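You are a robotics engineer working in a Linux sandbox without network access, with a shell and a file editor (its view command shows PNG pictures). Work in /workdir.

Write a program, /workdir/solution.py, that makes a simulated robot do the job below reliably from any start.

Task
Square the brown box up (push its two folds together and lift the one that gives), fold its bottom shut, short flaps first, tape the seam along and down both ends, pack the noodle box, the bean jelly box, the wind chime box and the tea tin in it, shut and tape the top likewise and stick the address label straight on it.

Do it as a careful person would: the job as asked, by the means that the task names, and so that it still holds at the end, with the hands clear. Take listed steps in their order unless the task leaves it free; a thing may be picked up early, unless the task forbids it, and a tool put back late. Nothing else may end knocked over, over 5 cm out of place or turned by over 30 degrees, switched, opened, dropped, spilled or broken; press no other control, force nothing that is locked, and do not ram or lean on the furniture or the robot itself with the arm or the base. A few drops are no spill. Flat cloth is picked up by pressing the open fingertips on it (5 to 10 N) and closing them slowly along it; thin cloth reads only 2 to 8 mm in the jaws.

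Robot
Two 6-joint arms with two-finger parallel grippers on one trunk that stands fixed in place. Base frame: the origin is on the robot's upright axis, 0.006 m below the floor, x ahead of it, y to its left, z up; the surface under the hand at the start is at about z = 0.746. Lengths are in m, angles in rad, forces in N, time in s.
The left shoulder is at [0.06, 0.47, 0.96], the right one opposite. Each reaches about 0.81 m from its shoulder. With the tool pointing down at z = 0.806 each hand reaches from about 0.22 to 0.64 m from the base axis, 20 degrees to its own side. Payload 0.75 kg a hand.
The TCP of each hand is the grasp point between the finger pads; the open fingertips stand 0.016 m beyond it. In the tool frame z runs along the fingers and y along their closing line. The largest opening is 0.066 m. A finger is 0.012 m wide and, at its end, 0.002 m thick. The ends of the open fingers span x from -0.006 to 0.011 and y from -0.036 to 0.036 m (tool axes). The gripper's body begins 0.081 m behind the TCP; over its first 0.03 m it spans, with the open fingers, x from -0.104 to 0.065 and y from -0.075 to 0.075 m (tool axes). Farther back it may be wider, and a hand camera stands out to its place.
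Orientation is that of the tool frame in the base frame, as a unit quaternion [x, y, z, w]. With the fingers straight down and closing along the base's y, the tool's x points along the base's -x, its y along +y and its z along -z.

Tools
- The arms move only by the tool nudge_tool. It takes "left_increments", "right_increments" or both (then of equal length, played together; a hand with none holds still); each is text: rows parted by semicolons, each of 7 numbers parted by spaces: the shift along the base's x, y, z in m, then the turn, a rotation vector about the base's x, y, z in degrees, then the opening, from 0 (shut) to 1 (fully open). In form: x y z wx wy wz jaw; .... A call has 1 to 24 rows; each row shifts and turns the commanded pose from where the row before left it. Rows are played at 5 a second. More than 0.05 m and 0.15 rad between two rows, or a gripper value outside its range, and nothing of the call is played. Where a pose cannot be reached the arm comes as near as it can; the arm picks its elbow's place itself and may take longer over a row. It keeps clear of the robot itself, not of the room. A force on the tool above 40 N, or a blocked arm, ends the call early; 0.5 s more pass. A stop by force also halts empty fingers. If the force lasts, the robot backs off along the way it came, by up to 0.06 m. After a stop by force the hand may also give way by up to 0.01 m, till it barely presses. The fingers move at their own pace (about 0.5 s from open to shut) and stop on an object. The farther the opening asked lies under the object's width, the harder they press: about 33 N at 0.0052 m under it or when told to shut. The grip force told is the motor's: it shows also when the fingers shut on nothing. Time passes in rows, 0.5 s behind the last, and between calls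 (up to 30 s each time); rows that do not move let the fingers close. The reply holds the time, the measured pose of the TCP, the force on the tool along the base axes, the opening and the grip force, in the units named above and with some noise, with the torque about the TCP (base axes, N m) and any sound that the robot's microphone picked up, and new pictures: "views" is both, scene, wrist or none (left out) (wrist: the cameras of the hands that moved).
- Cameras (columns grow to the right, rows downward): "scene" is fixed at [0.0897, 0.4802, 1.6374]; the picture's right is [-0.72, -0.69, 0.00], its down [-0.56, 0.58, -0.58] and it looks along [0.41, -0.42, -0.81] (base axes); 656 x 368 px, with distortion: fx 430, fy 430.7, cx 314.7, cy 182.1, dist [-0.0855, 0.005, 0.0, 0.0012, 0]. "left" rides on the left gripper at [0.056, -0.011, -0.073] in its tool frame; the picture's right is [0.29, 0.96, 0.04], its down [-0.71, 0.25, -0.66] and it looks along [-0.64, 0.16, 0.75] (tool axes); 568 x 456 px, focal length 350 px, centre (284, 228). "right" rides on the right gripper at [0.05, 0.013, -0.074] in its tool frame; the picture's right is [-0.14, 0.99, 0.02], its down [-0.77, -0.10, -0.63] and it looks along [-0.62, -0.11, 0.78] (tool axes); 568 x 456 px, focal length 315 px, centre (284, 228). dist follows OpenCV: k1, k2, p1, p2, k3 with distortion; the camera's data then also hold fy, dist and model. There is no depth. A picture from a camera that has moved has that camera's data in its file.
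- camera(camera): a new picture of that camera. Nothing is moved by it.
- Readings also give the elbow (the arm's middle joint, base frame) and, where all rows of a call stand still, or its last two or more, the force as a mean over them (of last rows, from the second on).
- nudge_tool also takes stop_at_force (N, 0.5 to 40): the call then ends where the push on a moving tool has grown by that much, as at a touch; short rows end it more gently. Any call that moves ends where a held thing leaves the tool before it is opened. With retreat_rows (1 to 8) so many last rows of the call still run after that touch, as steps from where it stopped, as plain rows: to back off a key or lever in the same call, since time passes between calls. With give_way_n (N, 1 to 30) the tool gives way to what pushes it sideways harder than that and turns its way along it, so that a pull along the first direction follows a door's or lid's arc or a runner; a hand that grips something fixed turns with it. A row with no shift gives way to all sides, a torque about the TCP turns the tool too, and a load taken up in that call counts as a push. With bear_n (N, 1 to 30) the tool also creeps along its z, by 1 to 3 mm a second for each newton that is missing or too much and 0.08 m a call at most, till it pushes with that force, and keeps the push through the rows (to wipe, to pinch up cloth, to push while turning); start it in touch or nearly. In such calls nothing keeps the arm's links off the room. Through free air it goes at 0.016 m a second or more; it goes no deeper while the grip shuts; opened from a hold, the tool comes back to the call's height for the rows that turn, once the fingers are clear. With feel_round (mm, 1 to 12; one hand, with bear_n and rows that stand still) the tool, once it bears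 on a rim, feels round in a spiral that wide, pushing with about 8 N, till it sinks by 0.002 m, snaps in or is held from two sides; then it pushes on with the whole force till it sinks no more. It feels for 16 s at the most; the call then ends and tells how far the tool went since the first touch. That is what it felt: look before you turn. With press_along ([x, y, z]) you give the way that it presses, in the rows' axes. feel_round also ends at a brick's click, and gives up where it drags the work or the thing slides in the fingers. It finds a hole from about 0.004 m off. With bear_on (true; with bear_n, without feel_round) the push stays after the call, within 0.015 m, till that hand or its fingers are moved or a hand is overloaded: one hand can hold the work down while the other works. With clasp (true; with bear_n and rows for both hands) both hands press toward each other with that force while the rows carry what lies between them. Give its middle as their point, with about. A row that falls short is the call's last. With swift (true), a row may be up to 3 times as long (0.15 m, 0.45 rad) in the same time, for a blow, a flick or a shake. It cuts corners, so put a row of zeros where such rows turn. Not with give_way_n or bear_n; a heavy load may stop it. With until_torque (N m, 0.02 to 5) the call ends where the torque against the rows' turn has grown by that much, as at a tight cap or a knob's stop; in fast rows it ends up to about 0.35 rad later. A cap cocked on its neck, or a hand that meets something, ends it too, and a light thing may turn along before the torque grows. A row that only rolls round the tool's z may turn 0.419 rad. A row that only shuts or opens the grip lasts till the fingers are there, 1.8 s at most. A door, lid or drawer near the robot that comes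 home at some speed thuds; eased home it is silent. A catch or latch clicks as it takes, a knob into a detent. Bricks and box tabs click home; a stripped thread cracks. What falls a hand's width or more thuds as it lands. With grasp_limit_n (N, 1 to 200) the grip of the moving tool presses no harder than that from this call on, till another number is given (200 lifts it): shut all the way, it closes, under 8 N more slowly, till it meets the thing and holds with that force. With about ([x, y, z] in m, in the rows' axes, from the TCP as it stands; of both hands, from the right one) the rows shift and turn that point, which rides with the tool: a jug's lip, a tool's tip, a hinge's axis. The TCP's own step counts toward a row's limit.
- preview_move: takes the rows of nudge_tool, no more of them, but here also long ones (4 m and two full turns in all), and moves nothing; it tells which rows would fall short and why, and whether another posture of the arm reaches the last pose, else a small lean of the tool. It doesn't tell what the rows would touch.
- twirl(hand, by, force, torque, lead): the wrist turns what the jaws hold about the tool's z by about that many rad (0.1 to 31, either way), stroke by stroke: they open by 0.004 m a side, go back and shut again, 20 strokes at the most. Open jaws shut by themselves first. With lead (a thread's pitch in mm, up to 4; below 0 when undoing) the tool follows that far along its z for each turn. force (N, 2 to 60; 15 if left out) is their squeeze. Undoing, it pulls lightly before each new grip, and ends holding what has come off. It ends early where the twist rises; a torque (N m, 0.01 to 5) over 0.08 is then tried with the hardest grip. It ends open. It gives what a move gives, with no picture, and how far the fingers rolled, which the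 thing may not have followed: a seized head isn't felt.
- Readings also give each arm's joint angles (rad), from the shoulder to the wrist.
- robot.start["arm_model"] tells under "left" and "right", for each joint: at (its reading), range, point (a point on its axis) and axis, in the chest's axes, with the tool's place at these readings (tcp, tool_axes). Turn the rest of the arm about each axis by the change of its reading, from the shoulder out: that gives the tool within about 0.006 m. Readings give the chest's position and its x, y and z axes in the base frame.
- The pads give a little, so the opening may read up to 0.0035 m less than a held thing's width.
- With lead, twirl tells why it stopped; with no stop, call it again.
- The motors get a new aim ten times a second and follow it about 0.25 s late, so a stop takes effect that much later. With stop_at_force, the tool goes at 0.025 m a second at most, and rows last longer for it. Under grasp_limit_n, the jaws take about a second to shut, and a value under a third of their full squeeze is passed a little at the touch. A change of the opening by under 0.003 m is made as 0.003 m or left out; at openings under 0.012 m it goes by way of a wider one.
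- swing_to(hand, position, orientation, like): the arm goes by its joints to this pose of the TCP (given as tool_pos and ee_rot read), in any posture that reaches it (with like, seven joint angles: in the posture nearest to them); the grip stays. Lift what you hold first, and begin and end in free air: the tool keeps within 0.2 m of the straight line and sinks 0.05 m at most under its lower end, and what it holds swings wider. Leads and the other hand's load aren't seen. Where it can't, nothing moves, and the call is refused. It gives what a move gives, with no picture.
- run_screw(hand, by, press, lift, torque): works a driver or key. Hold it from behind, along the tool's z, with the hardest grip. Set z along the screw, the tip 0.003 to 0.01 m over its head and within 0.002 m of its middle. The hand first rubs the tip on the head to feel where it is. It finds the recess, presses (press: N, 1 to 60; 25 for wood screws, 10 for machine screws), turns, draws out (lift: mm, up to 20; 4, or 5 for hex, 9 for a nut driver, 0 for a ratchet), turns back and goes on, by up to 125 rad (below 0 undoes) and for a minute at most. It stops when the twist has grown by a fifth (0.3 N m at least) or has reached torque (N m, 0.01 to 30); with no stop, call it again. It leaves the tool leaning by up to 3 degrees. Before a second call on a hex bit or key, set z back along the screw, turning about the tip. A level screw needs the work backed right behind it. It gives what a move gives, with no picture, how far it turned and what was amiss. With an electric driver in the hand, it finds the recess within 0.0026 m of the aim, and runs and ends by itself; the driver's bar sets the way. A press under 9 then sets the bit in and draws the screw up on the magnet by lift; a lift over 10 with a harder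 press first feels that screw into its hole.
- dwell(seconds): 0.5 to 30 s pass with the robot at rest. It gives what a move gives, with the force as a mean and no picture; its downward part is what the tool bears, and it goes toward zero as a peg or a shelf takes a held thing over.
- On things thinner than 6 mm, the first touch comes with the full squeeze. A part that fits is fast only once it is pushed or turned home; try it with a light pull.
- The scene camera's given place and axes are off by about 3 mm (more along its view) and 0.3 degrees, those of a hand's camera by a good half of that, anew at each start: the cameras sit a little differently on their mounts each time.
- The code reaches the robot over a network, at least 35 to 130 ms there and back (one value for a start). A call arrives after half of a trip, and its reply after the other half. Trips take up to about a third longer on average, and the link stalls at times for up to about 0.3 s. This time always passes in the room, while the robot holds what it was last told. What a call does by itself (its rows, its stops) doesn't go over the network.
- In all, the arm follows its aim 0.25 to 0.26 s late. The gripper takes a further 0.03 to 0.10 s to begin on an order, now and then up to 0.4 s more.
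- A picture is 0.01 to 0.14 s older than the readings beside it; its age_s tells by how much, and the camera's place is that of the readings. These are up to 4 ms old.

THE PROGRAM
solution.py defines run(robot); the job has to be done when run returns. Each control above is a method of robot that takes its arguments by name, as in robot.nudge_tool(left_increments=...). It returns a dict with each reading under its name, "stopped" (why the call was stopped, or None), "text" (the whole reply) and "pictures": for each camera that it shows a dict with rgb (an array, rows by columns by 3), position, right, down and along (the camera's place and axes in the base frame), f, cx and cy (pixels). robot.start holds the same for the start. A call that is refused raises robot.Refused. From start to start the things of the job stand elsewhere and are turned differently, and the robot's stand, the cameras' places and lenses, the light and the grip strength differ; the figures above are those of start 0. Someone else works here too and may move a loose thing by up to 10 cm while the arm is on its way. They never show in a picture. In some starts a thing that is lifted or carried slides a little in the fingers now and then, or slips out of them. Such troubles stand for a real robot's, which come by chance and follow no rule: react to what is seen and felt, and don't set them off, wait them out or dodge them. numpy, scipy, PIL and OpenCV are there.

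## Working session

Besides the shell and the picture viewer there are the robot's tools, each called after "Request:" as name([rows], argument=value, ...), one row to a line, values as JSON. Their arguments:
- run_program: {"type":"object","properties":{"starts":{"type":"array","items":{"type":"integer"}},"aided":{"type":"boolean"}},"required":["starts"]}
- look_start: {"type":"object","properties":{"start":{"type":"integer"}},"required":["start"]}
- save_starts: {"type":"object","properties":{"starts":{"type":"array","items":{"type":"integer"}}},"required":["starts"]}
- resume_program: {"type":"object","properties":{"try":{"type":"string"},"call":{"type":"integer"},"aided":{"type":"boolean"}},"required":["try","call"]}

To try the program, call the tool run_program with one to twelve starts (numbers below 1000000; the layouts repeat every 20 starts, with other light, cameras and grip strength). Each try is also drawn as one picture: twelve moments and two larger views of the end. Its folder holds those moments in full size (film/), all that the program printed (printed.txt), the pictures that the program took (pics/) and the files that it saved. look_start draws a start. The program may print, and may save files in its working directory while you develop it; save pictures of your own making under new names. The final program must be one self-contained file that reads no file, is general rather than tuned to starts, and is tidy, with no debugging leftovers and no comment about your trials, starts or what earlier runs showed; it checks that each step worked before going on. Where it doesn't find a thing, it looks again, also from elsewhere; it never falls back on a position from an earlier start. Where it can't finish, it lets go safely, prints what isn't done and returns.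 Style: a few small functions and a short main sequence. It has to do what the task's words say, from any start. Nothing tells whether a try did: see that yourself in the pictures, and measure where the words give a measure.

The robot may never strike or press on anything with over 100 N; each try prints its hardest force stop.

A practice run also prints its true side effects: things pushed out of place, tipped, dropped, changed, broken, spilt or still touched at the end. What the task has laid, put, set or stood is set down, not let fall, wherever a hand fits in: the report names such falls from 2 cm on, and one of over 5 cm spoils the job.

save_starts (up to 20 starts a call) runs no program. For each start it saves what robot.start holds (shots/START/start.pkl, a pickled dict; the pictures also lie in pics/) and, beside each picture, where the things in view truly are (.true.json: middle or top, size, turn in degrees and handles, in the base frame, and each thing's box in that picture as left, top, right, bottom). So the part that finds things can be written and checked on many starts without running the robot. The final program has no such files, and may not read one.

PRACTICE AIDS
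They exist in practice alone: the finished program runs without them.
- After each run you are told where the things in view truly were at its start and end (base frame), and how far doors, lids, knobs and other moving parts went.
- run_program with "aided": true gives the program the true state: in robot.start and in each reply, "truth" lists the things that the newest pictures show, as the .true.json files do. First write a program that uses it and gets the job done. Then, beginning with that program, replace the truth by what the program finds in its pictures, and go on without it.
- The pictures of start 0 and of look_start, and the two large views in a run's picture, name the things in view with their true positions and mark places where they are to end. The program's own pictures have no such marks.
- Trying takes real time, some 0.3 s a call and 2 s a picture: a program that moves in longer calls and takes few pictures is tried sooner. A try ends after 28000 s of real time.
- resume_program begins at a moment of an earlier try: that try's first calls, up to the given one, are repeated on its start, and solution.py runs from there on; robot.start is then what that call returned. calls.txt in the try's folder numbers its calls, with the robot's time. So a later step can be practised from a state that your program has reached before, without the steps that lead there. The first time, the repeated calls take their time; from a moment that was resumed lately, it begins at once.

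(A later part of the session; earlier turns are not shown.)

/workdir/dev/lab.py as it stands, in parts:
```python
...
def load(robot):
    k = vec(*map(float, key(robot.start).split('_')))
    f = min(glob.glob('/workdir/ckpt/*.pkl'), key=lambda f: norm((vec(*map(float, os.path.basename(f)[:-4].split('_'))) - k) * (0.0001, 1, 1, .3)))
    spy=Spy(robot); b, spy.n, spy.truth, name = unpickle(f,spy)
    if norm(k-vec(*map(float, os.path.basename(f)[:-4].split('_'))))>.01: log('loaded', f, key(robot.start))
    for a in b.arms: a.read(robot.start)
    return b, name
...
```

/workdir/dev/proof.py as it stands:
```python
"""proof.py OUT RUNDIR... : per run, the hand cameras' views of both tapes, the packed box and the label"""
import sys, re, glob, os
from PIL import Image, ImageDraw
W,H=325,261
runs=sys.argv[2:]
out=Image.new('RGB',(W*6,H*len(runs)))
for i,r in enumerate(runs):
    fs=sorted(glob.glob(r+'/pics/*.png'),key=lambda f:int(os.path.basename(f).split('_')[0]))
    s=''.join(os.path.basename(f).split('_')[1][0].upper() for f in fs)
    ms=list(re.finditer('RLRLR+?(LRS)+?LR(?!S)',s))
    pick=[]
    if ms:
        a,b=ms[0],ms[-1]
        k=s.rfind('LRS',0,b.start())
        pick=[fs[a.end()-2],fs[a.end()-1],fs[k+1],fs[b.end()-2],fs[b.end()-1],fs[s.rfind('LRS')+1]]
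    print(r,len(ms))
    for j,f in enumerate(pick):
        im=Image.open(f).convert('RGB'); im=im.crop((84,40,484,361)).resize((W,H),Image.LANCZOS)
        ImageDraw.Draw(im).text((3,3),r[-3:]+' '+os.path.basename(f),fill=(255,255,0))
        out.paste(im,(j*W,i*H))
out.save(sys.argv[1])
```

Request:
run_program(starts=[602,603,611,619])

```text
start 602: the program ran to its end; ended at 1824 s after 883 calls; force stops 0; side effects: none; picture: runs/213_start602/film.png
truly, at the start (base frame, m): brown box middle [0.487, -0.015, 0.735], turned -111.0 degrees; noodle box middle [0.429, 0.162, 0.75], turned -96.0 degrees; brown box inside top [0.446, 0.001, 0.817], turned -111.0 degrees; bean jelly box middle [0.382, 0.293, 0.749], turned 29.0 degrees; wind chime box middle [0.638, 0.335, 0.762], turned 141.0 degrees; tea tin middle [0.292, -0.268, 0.768], turned -104.0 degrees; address label middle [0.606, 0.189, 0.808], turned -100.0 degrees; brown box back bottom flap middle [0.345, -0.132, 0.745], turned to 0.0 degrees (shut 90.0, open 0.0); brown box back wall middle [0.431, -0.164, 0.745], turned to 178.0 degrees (shut 90.0, open 0.0); brown box right wall middle [0.418, -0.198, 0.738], turned to 2.0 degrees (shut 90.0, open 0.0); brown box front bottom flap middle [0.402, 0.017, 0.735], turned to 0.0 degrees (shut 90.0, open 0.0); brown box left bottom flap middle [0.418, 0.049, 0.742], turned to 0.0 degrees (shut 90.0, open 0.0); brown box back top flap middle [0.516, -0.197, 0.745], turned to 0.0 degrees (shut 90.0, open 0.0); brown box left wall middle [0.5, 0.018, 0.742], turned to 2.0 degrees (shut 90.0, open 0.0); brown box right top flap middle [0.5, -0.228, 0.738], turned to -0.0 degrees (shut 90.0, open 0.0); brown box front top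 flap middle [0.573, -0.047, 0.735], turned to 0.0 degrees (shut 90.0, open 0.0)
truly, at the end (base frame, m): brown box middle [0.473, 0.043, 0.786], turned -37.0 degrees; address label middle [0.401, -0.053, 0.838], turned -126.0 degrees; red tape gun middle [0.492, -0.442, 0.762], turned -31.0 degrees; magazine bundle middle [0.577, 0.485, 0.751], turned -97.0 degrees
truly, parts that move: brown box back bottom flap turns from 90 (shut) to 0 (open) degrees: 0 at the start, 0 to 90.3 on the way, 90 at the end; brown box back wall turns from 90 (shut) to 0 (open) degrees: 178 at the start, 45 to 178 on the way, 87.9 at the end; brown box right wall turns from 90 (shut) to 0 (open) degrees: 2 at the start, 2 to 135 on the way, 92.1 at the end; brown box front bottom flap turns from 90 (shut) to 0 (open) degrees: 0 at the start, -1 to 90.3 on the way, 90 at the end; brown box left bottom flap turns from 90 (shut) to 0 (open) degrees: 0 at the start, 0 to 147.7 on the way, 89.7 at the end; brown box back top flap turns from 90 (shut) to 0 (open) degrees: 0 at the start, -88.7 to 90.4 on the way, 90.2 at the end; brown box left wall turns from 90 (shut) to 0 (open) degrees: 2 at the start, 2 to 135 on the way, 92.1 at the end; brown box right top flap turns from 90 (shut) to 0 (open) degrees: -0 at the start, -66.3 to 104.7 on the way, 89.9 at the end

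start 603: the program ran to its end; ended at 1557 s after 726 calls; force stops 0; side effects: none; picture: runs/213_start603/film.png
truly, at the start (base frame, m): brown box middle [0.461, -0.035, 0.74], turned -94.0 degrees; noodle box middle [0.464, 0.127, 0.755], turned -101.0 degrees; brown box inside top [0.417, -0.031, 0.822], turned -94.0 degrees; bean jelly box middle [0.457, 0.249, 0.754], turned 164.0 degrees; wind chime box middle [0.372, -0.341, 0.767], turned -85.0 degrees; tea tin middle [0.586, 0.295, 0.772], turned -113.0 degrees; address label middle [0.639, 0.154, 0.814], turned -107.0 degrees; brown box back bottom flap middle [0.358, -0.187, 0.75], turned to 0.0 degrees (shut 90.0, open 0.0); brown box right bottom flap middle [0.359, -0.222, 0.743], turned to -0.0 degrees (shut 90.0, open 0.0); brown box back wall middle [0.449, -0.194, 0.75], turned to 178.0 degrees (shut 90.0, open 0.0); brown box front bottom flap middle [0.37, -0.028, 0.74], turned to 0.0 degrees (shut 90.0, open 0.0); brown box left bottom flap middle [0.377, 0.007, 0.747], turned to 0.0 degrees (shut 90.0, open 0.0); brown box right wall middle [0.446, -0.229, 0.743], turned to 2.0 degrees (shut 90.0, open 0.0); brown box left wall middle [0.464, 0.0, 0.747], turned to 2.0 degrees (shut 90.0, open 0.0); brown box back top flap middle [0.54, -0.201, 0.75], turned to 0.0 degrees (shut 90.0, open 0.0); brown box right top flap middle [0.534, -0.236, 0.743], turned to -0.0 degrees (shut 90.0, open 0.0)
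truly, at the end (base frame, m): brown box middle [0.489, 0.036, 0.791], turned -36.0 degrees; address label middle [0.419, -0.052, 0.844], turned -127.0 degrees
truly, parts that move: brown box back bottom flap turns from 90 (shut) to 0 (open) degrees: 0 at the start, 0 to 90.3 on the way, 90 at the end; brown box right bottom flap turns from 90 (shut) to 0 (open) degrees: -0 at the start, -0 to 147.5 on the way, 89.7 at the end; brown box back wall turns from 90 (shut) to 0 (open) degrees: 178 at the start, 45 to 178 on the way, 87.8 at the end; brown box front bottom flap turns from 90 (shut) to 0 (open) degrees: 0 at the start, 0 to 90.3 on the way, 90 at the end; brown box left bottom flap turns from 90 (shut) to 0 (open) degrees: 0 at the start, 0 to 147.8 on the way, 89.7 at the end; brown box right wall turns from 90 (shut) to 0 (open) degrees: 2 at the start, 2 to 135 on the way, 92.2 at the end; brown box left wall turns from 90 (shut) to 0 (open) degrees: 2 at the start, 2 to 135 on the way, 92.2 at the end; brown box back top flap turns from 90 (shut) to 0 (open) degrees: 0 at the start, -90.2 to 90.5 on the way, 90.2 at the end

start 611: the program ran to its end; ended at 1446 s after 712 calls; force stops 0; side effects: none; picture: runs/213_start611/film.png
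truly, at the start (base frame, m): brown box middle [0.446, 0.055, 0.735], turned -97.0 degrees; noodle box middle [0.396, 0.216, 0.749], turned 85.0 degrees; brown box inside top [0.402, 0.06, 0.817], turned -97.0 degrees; bean jelly box middle [0.309, 0.321, 0.748], turned -92.0 degrees; wind chime box middle [0.357, 0.429, 0.759], turned 89.0 degrees; tea tin middle [0.348, -0.246, 0.768], turned -67.0 degrees; address label middle [0.504, 0.391, 0.808], turned -95.0 degrees; brown box back bottom flap middle [0.337, -0.093, 0.744], turned to 0.0 degrees (shut 90.0, open 0.0); brown box back wall middle [0.428, -0.104, 0.744], turned to 178.0 degrees (shut 90.0, open 0.0); brown box front bottom flap middle [0.355, 0.066, 0.735], turned to 0.0 degrees (shut 90.0, open 0.0); brown box left bottom flap middle [0.363, 0.1, 0.742], turned to 0.0 degrees (shut 90.0, open 0.0); brown box left wall middle [0.45, 0.09, 0.742], turned to 2.0 degrees (shut 90.0, open 0.0); brown box back top flap middle [0.518, -0.114, 0.744], turned to 0.0 degrees (shut 90.0, open 0.0); label feeder middle [0.53, 0.389, 0.771], turned -95.0 degrees; brown box front top flap middle [0.537, 0.044, 0.735], turned to 0.0 degrees (shut 90.0, open 0.0); brown box left top flap middle [0.537, 0.08, 0.742], turned to 0.0 degrees (shut 90.0, open 0.0)
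truly, at the end (base frame, m): brown box middle [0.466, 0.035, 0.785], turned -40.0 degrees; address label middle [0.389, -0.055, 0.838], turned -130.0 degrees; magazine bundle middle [0.453, 0.572, 0.752], turned -84.0 degrees; label feeder middle [0.53, 0.389, 0.771], turned -95.0 degrees; red tape gun middle [0.542, -0.344, 0.762], turned 54.0 degrees
truly, parts that move: brown box back bottom flap turns from 90 (shut) to 0 (open) degrees: 0 at the start, 0 to 90.3 on the way, 90 at the end; brown box back wall turns from 90 (shut) to 0 (open) degrees: 178 at the start, 45 to 178 on the way, 87.9 at the end; brown box front bottom flap turns from 90 (shut) to 0 (open) degrees: 0 at the start, -0.3 to 90.3 on the way, 90 at the end; brown box left bottom flap turns from 90 (shut) to 0 (open) degrees: 0 at the start, 0 to 149.5 on the way, 89.7 at the end; brown box left wall turns from 90 (shut) to 0 (open) degrees: 2 at the start, 2 to 135 on the way, 92.1 at the end; brown box back top flap turns from 90 (shut) to 0 (open) degrees: 0 at the start, -85.2 to 90.4 on the way, 90.2 at the end; brown box front top flap turns from 90 (shut) to 0 (open) degrees: 0 at the start, -89.9 to 90.3 on the way, 90.2 at the end; brown box left top flap turns from 90 (shut) to 0 (open) degrees: 0 at the start, -64.8 to 102.5 on the way, 89.9 at the end

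start 619: the program ran to its end; ended at 1336 s after 639 calls; force stops 0; side effects: none; picture: runs/213_start619/film.png
truly, at the start (base frame, m): brown box middle [0.409, 0.058, 0.737], turned -84.0 degrees; noodle box middle [0.474, 0.418, 0.751], turned 100.0 degrees; brown box inside top [0.365, 0.054, 0.819], turned -84.0 degrees; bean jelly box middle [0.223, 0.46, 0.75], turned -173.0 degrees; wind chime box middle [0.298, 0.264, 0.762], turned -18.0 degrees; tea tin middle [0.319, -0.286, 0.77], turned -88.0 degrees; address label middle [0.536, 0.301, 0.81], turned -84.0 degrees; brown box back bottom flap middle [0.334, -0.11, 0.746], turned to 0.0 degrees (shut 90.0, open 0.0); brown box back wall middle [0.425, -0.101, 0.746], turned to 178.0 degrees (shut 90.0, open 0.0); brown box right bottom flap middle [0.341, -0.145, 0.74], turned to -0.0 degrees (shut 90.0, open 0.0); brown box right wall middle [0.428, -0.136, 0.74], turned to 2.0 degrees (shut 90.0, open 0.0); brown box front bottom flap middle [0.318, 0.049, 0.737], turned to 0.0 degrees (shut 90.0, open 0.0); brown box left bottom flap middle [0.319, 0.084, 0.744], turned to 0.0 degrees (shut 90.0, open 0.0); brown box left wall middle [0.406, 0.093, 0.744], turned to 2.0 degrees (shut 90.0, open 0.0); brown box back top flap middle [0.516, -0.092, 0.746], turned to 0.0 degrees (shut 90.0, open 0.0); brown box right top flap middle [0.515, -0.128, 0.74], turned to -0.0 degrees (shut 90.0, open 0.0)
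truly, at the end (base frame, m): brown box middle [0.463, 0.042, 0.787], turned -37.0 degrees; address label middle [0.391, -0.053, 0.84], turned -126.0 degrees; magazine bundle middle [0.426, 0.566, 0.752], turned 96.0 degrees; red tape gun middle [0.49, -0.358, 0.764], turned 28.0 degrees
truly, parts that move: brown box back bottom flap turns from 90 (shut) to 0 (open) degrees: 0 at the start, 0 to 90.3 on the way, 90 at the end; brown box back wall turns from 90 (shut) to 0 (open) degrees: 178 at the start, 45 to 178 on the way, 87.9 at the end; brown box right bottom flap turns from 90 (shut) to 0 (open) degrees: -0 at the start, -0 to 146.4 on the way, 89.7 at the end; brown box right wall turns from 90 (shut) to 0 (open) degrees: 2 at the start, 2 to 135 on the way, 92.1 at the end; brown box front bottom flap turns from 90 (shut) to 0 (open) degrees: 0 at the start, 0 to 90.3 on the way, 90 at the end; brown box left bottom flap turns from 90 (shut) to 0 (open) degrees: 0 at the start, 0 to 148.5 on the way, 89.7 at the end; brown box left wall turns from 90 (shut) to 0 (open) degrees: 2 at the start, 2 to 135 on the way, 92.1 at the end; brown box back top flap turns from 90 (shut) to 0 (open) degrees: 0 at the start, -90 to 90.5 on the way, 90.2 at the end
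```

```bash
cd /workdir; cmp solution.py runs/213_start619/solution.py && cmp solution.py runs/211_start630/solution.py && echo same; wc -c runs/211_*/printed.txt runs/213_*/printed.txt | tr '\n' ';'; echo
python3 dev/proof.py tmp/p1.png runs/211_start{630,613,615,616,618} & python3 dev/proof.py tmp/p2.png runs/213_start*; wait
python3 - <<'E'
import glob,json
for r in sorted(glob.glob('runs/211_*')+glob.glob('runs/213_*')):
    L=[int(f.split('/')[-1].split('_')[0]) for f in glob.glob(r+'/pics/*_right.json') if (d:=json.load(open(f)))['position'][2]>1.2 and abs(d['along'][2])<.5]
    print(r,'gun lifts',sorted(L))
E
```

```text
same
129 runs/211_start601/printed.txt;  0 runs/211_start613/printed.txt;  0 runs/211_start615/printed.txt;  0 runs/211_start616/printed.txt;  0 runs/211_start618/printed.txt;  0 runs/211_start630/printed.txt;  0 runs/213_start602/printed.txt;  0 runs/213_start603/printed.txt;  0 runs/213_start611/printed.txt;  0 runs/213_start619/printed.txt;129 total;
runs/213_start602 2
runs/213_start603 2
runs/213_start611 2
runs/213_start619 2
runs/211_start630 2
runs/211_start613 2
runs/211_start615 2
runs/211_start616 2
runs/211_start618 2
runs/211_start601 gun lifts [333, 671, 855, 995]
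runs/211_start613 gun lifts [327, 651]
runs/211_start615 gun lifts [328, 679]
runs/211_start616 gun lifts [285, 647]
runs/211_start618 gun lifts [264, 610]
runs/211_start630 gun lifts [259, 594]
runs/213_start602 gun lifts [352, 403, 452, 782]
runs/213_start603 gun lifts [319, 660]
runs/213_start611 gun lifts [305, 625]
runs/213_start619 gun lifts [254, 575]
```

View /workdir/tmp/p1.png

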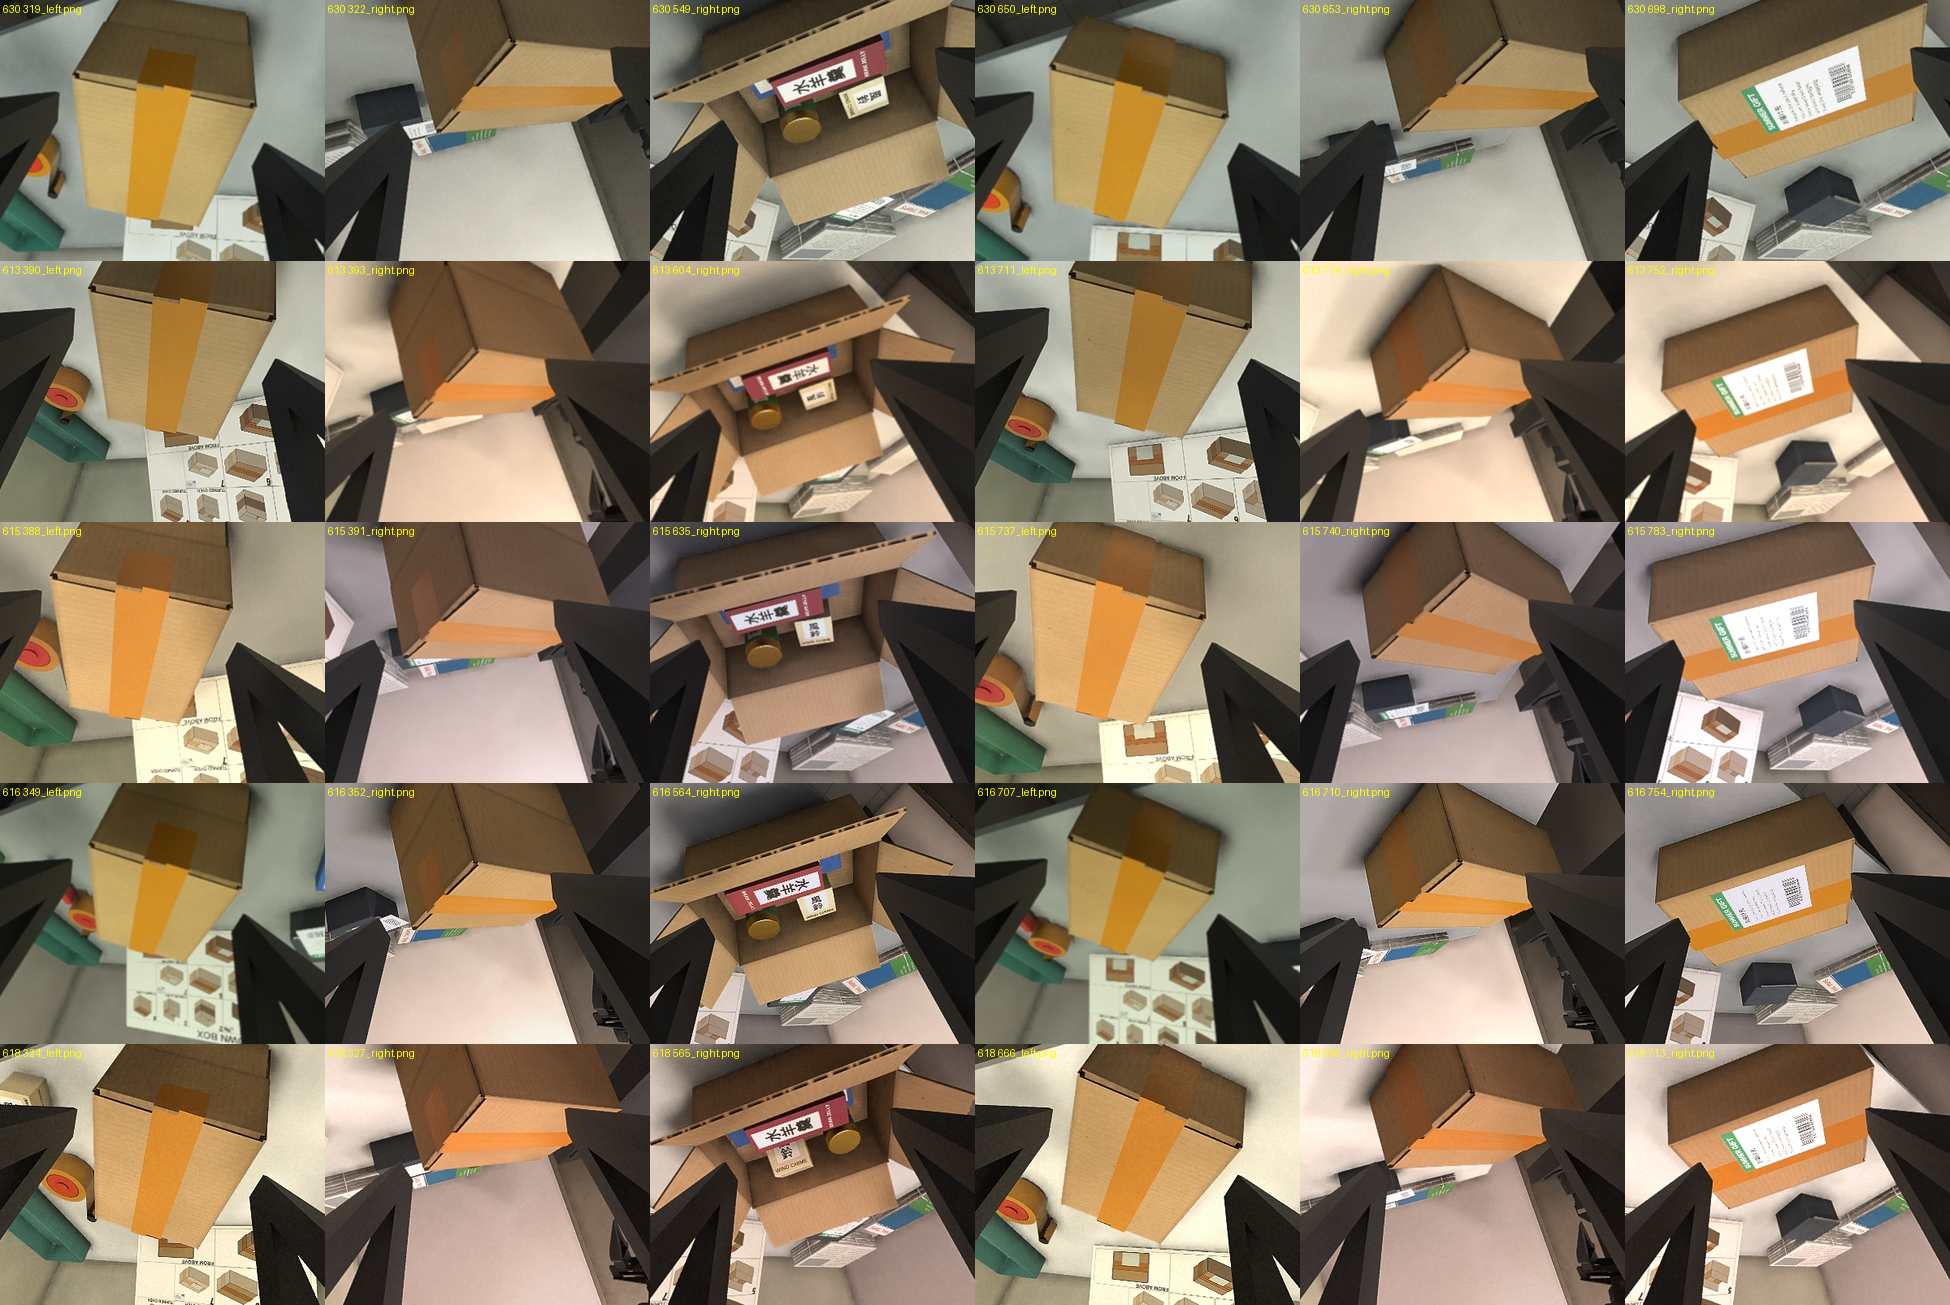

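View /workdir/tmp/p2.png

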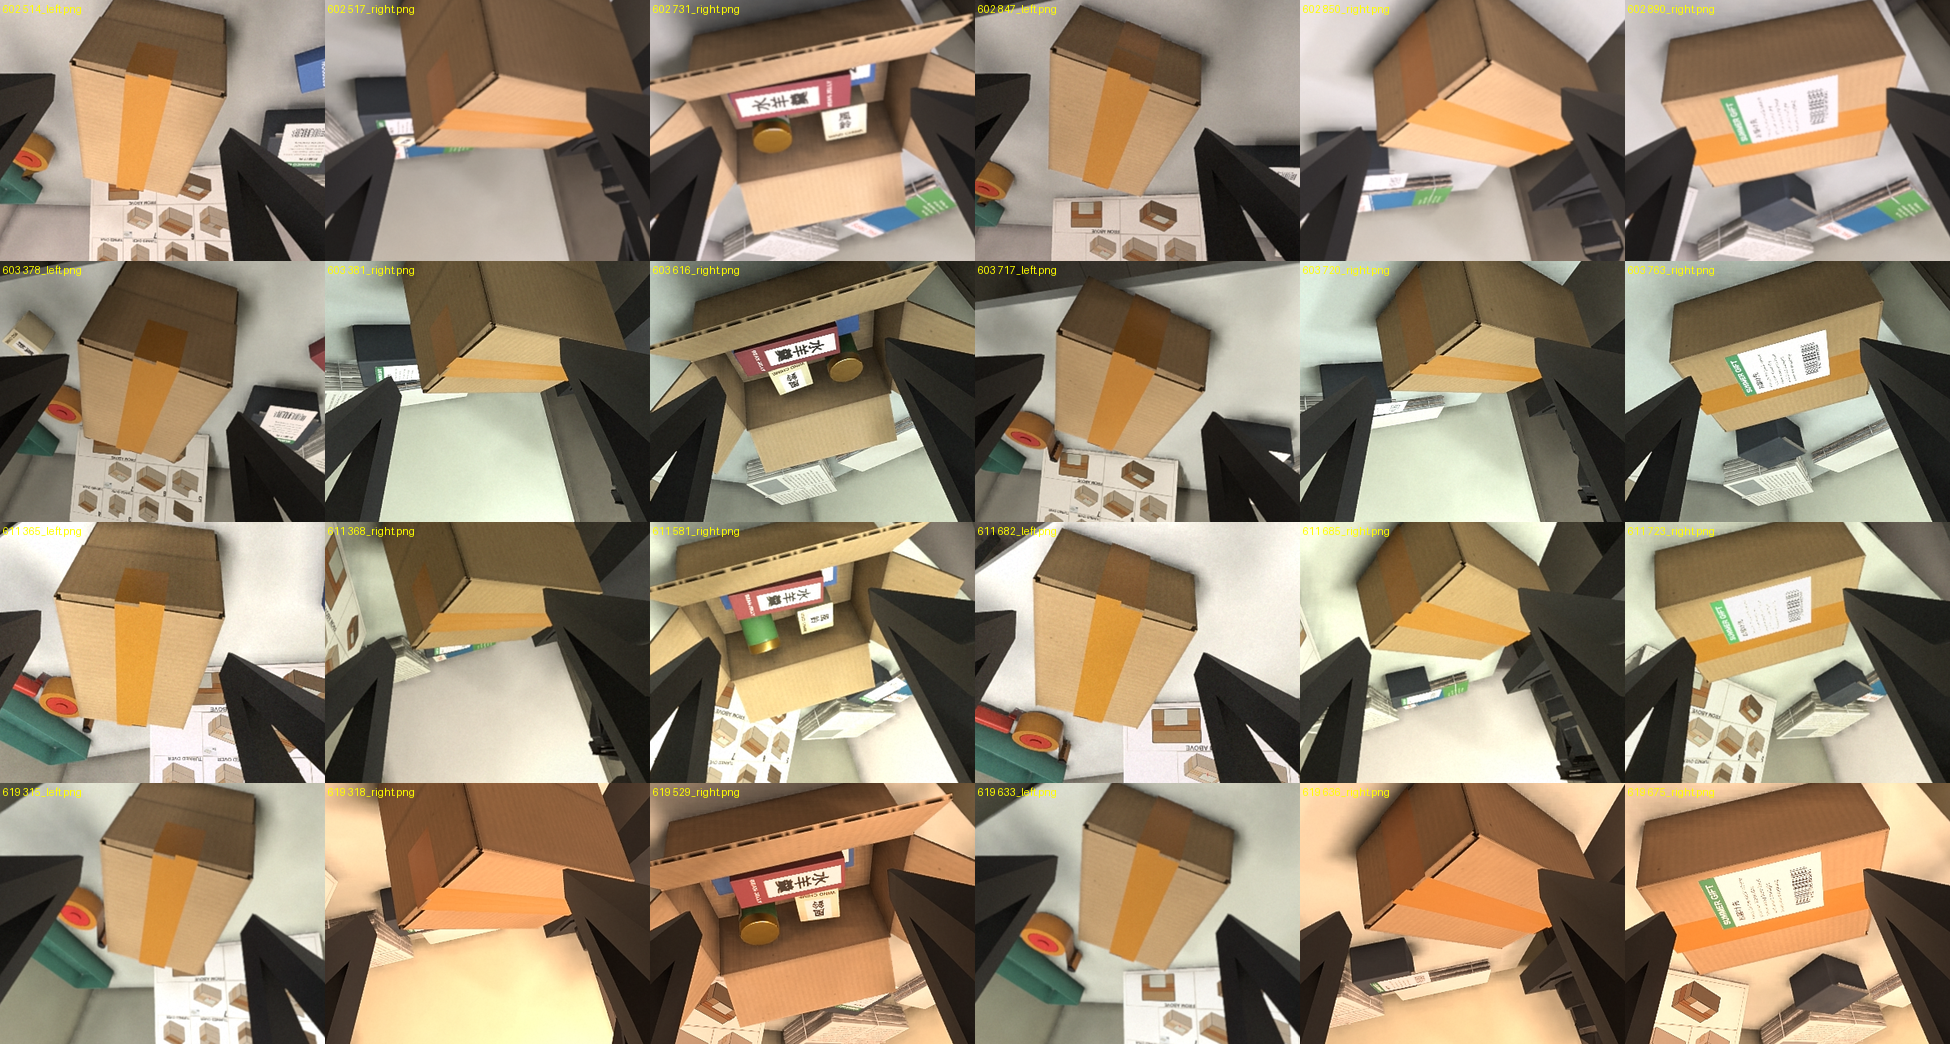

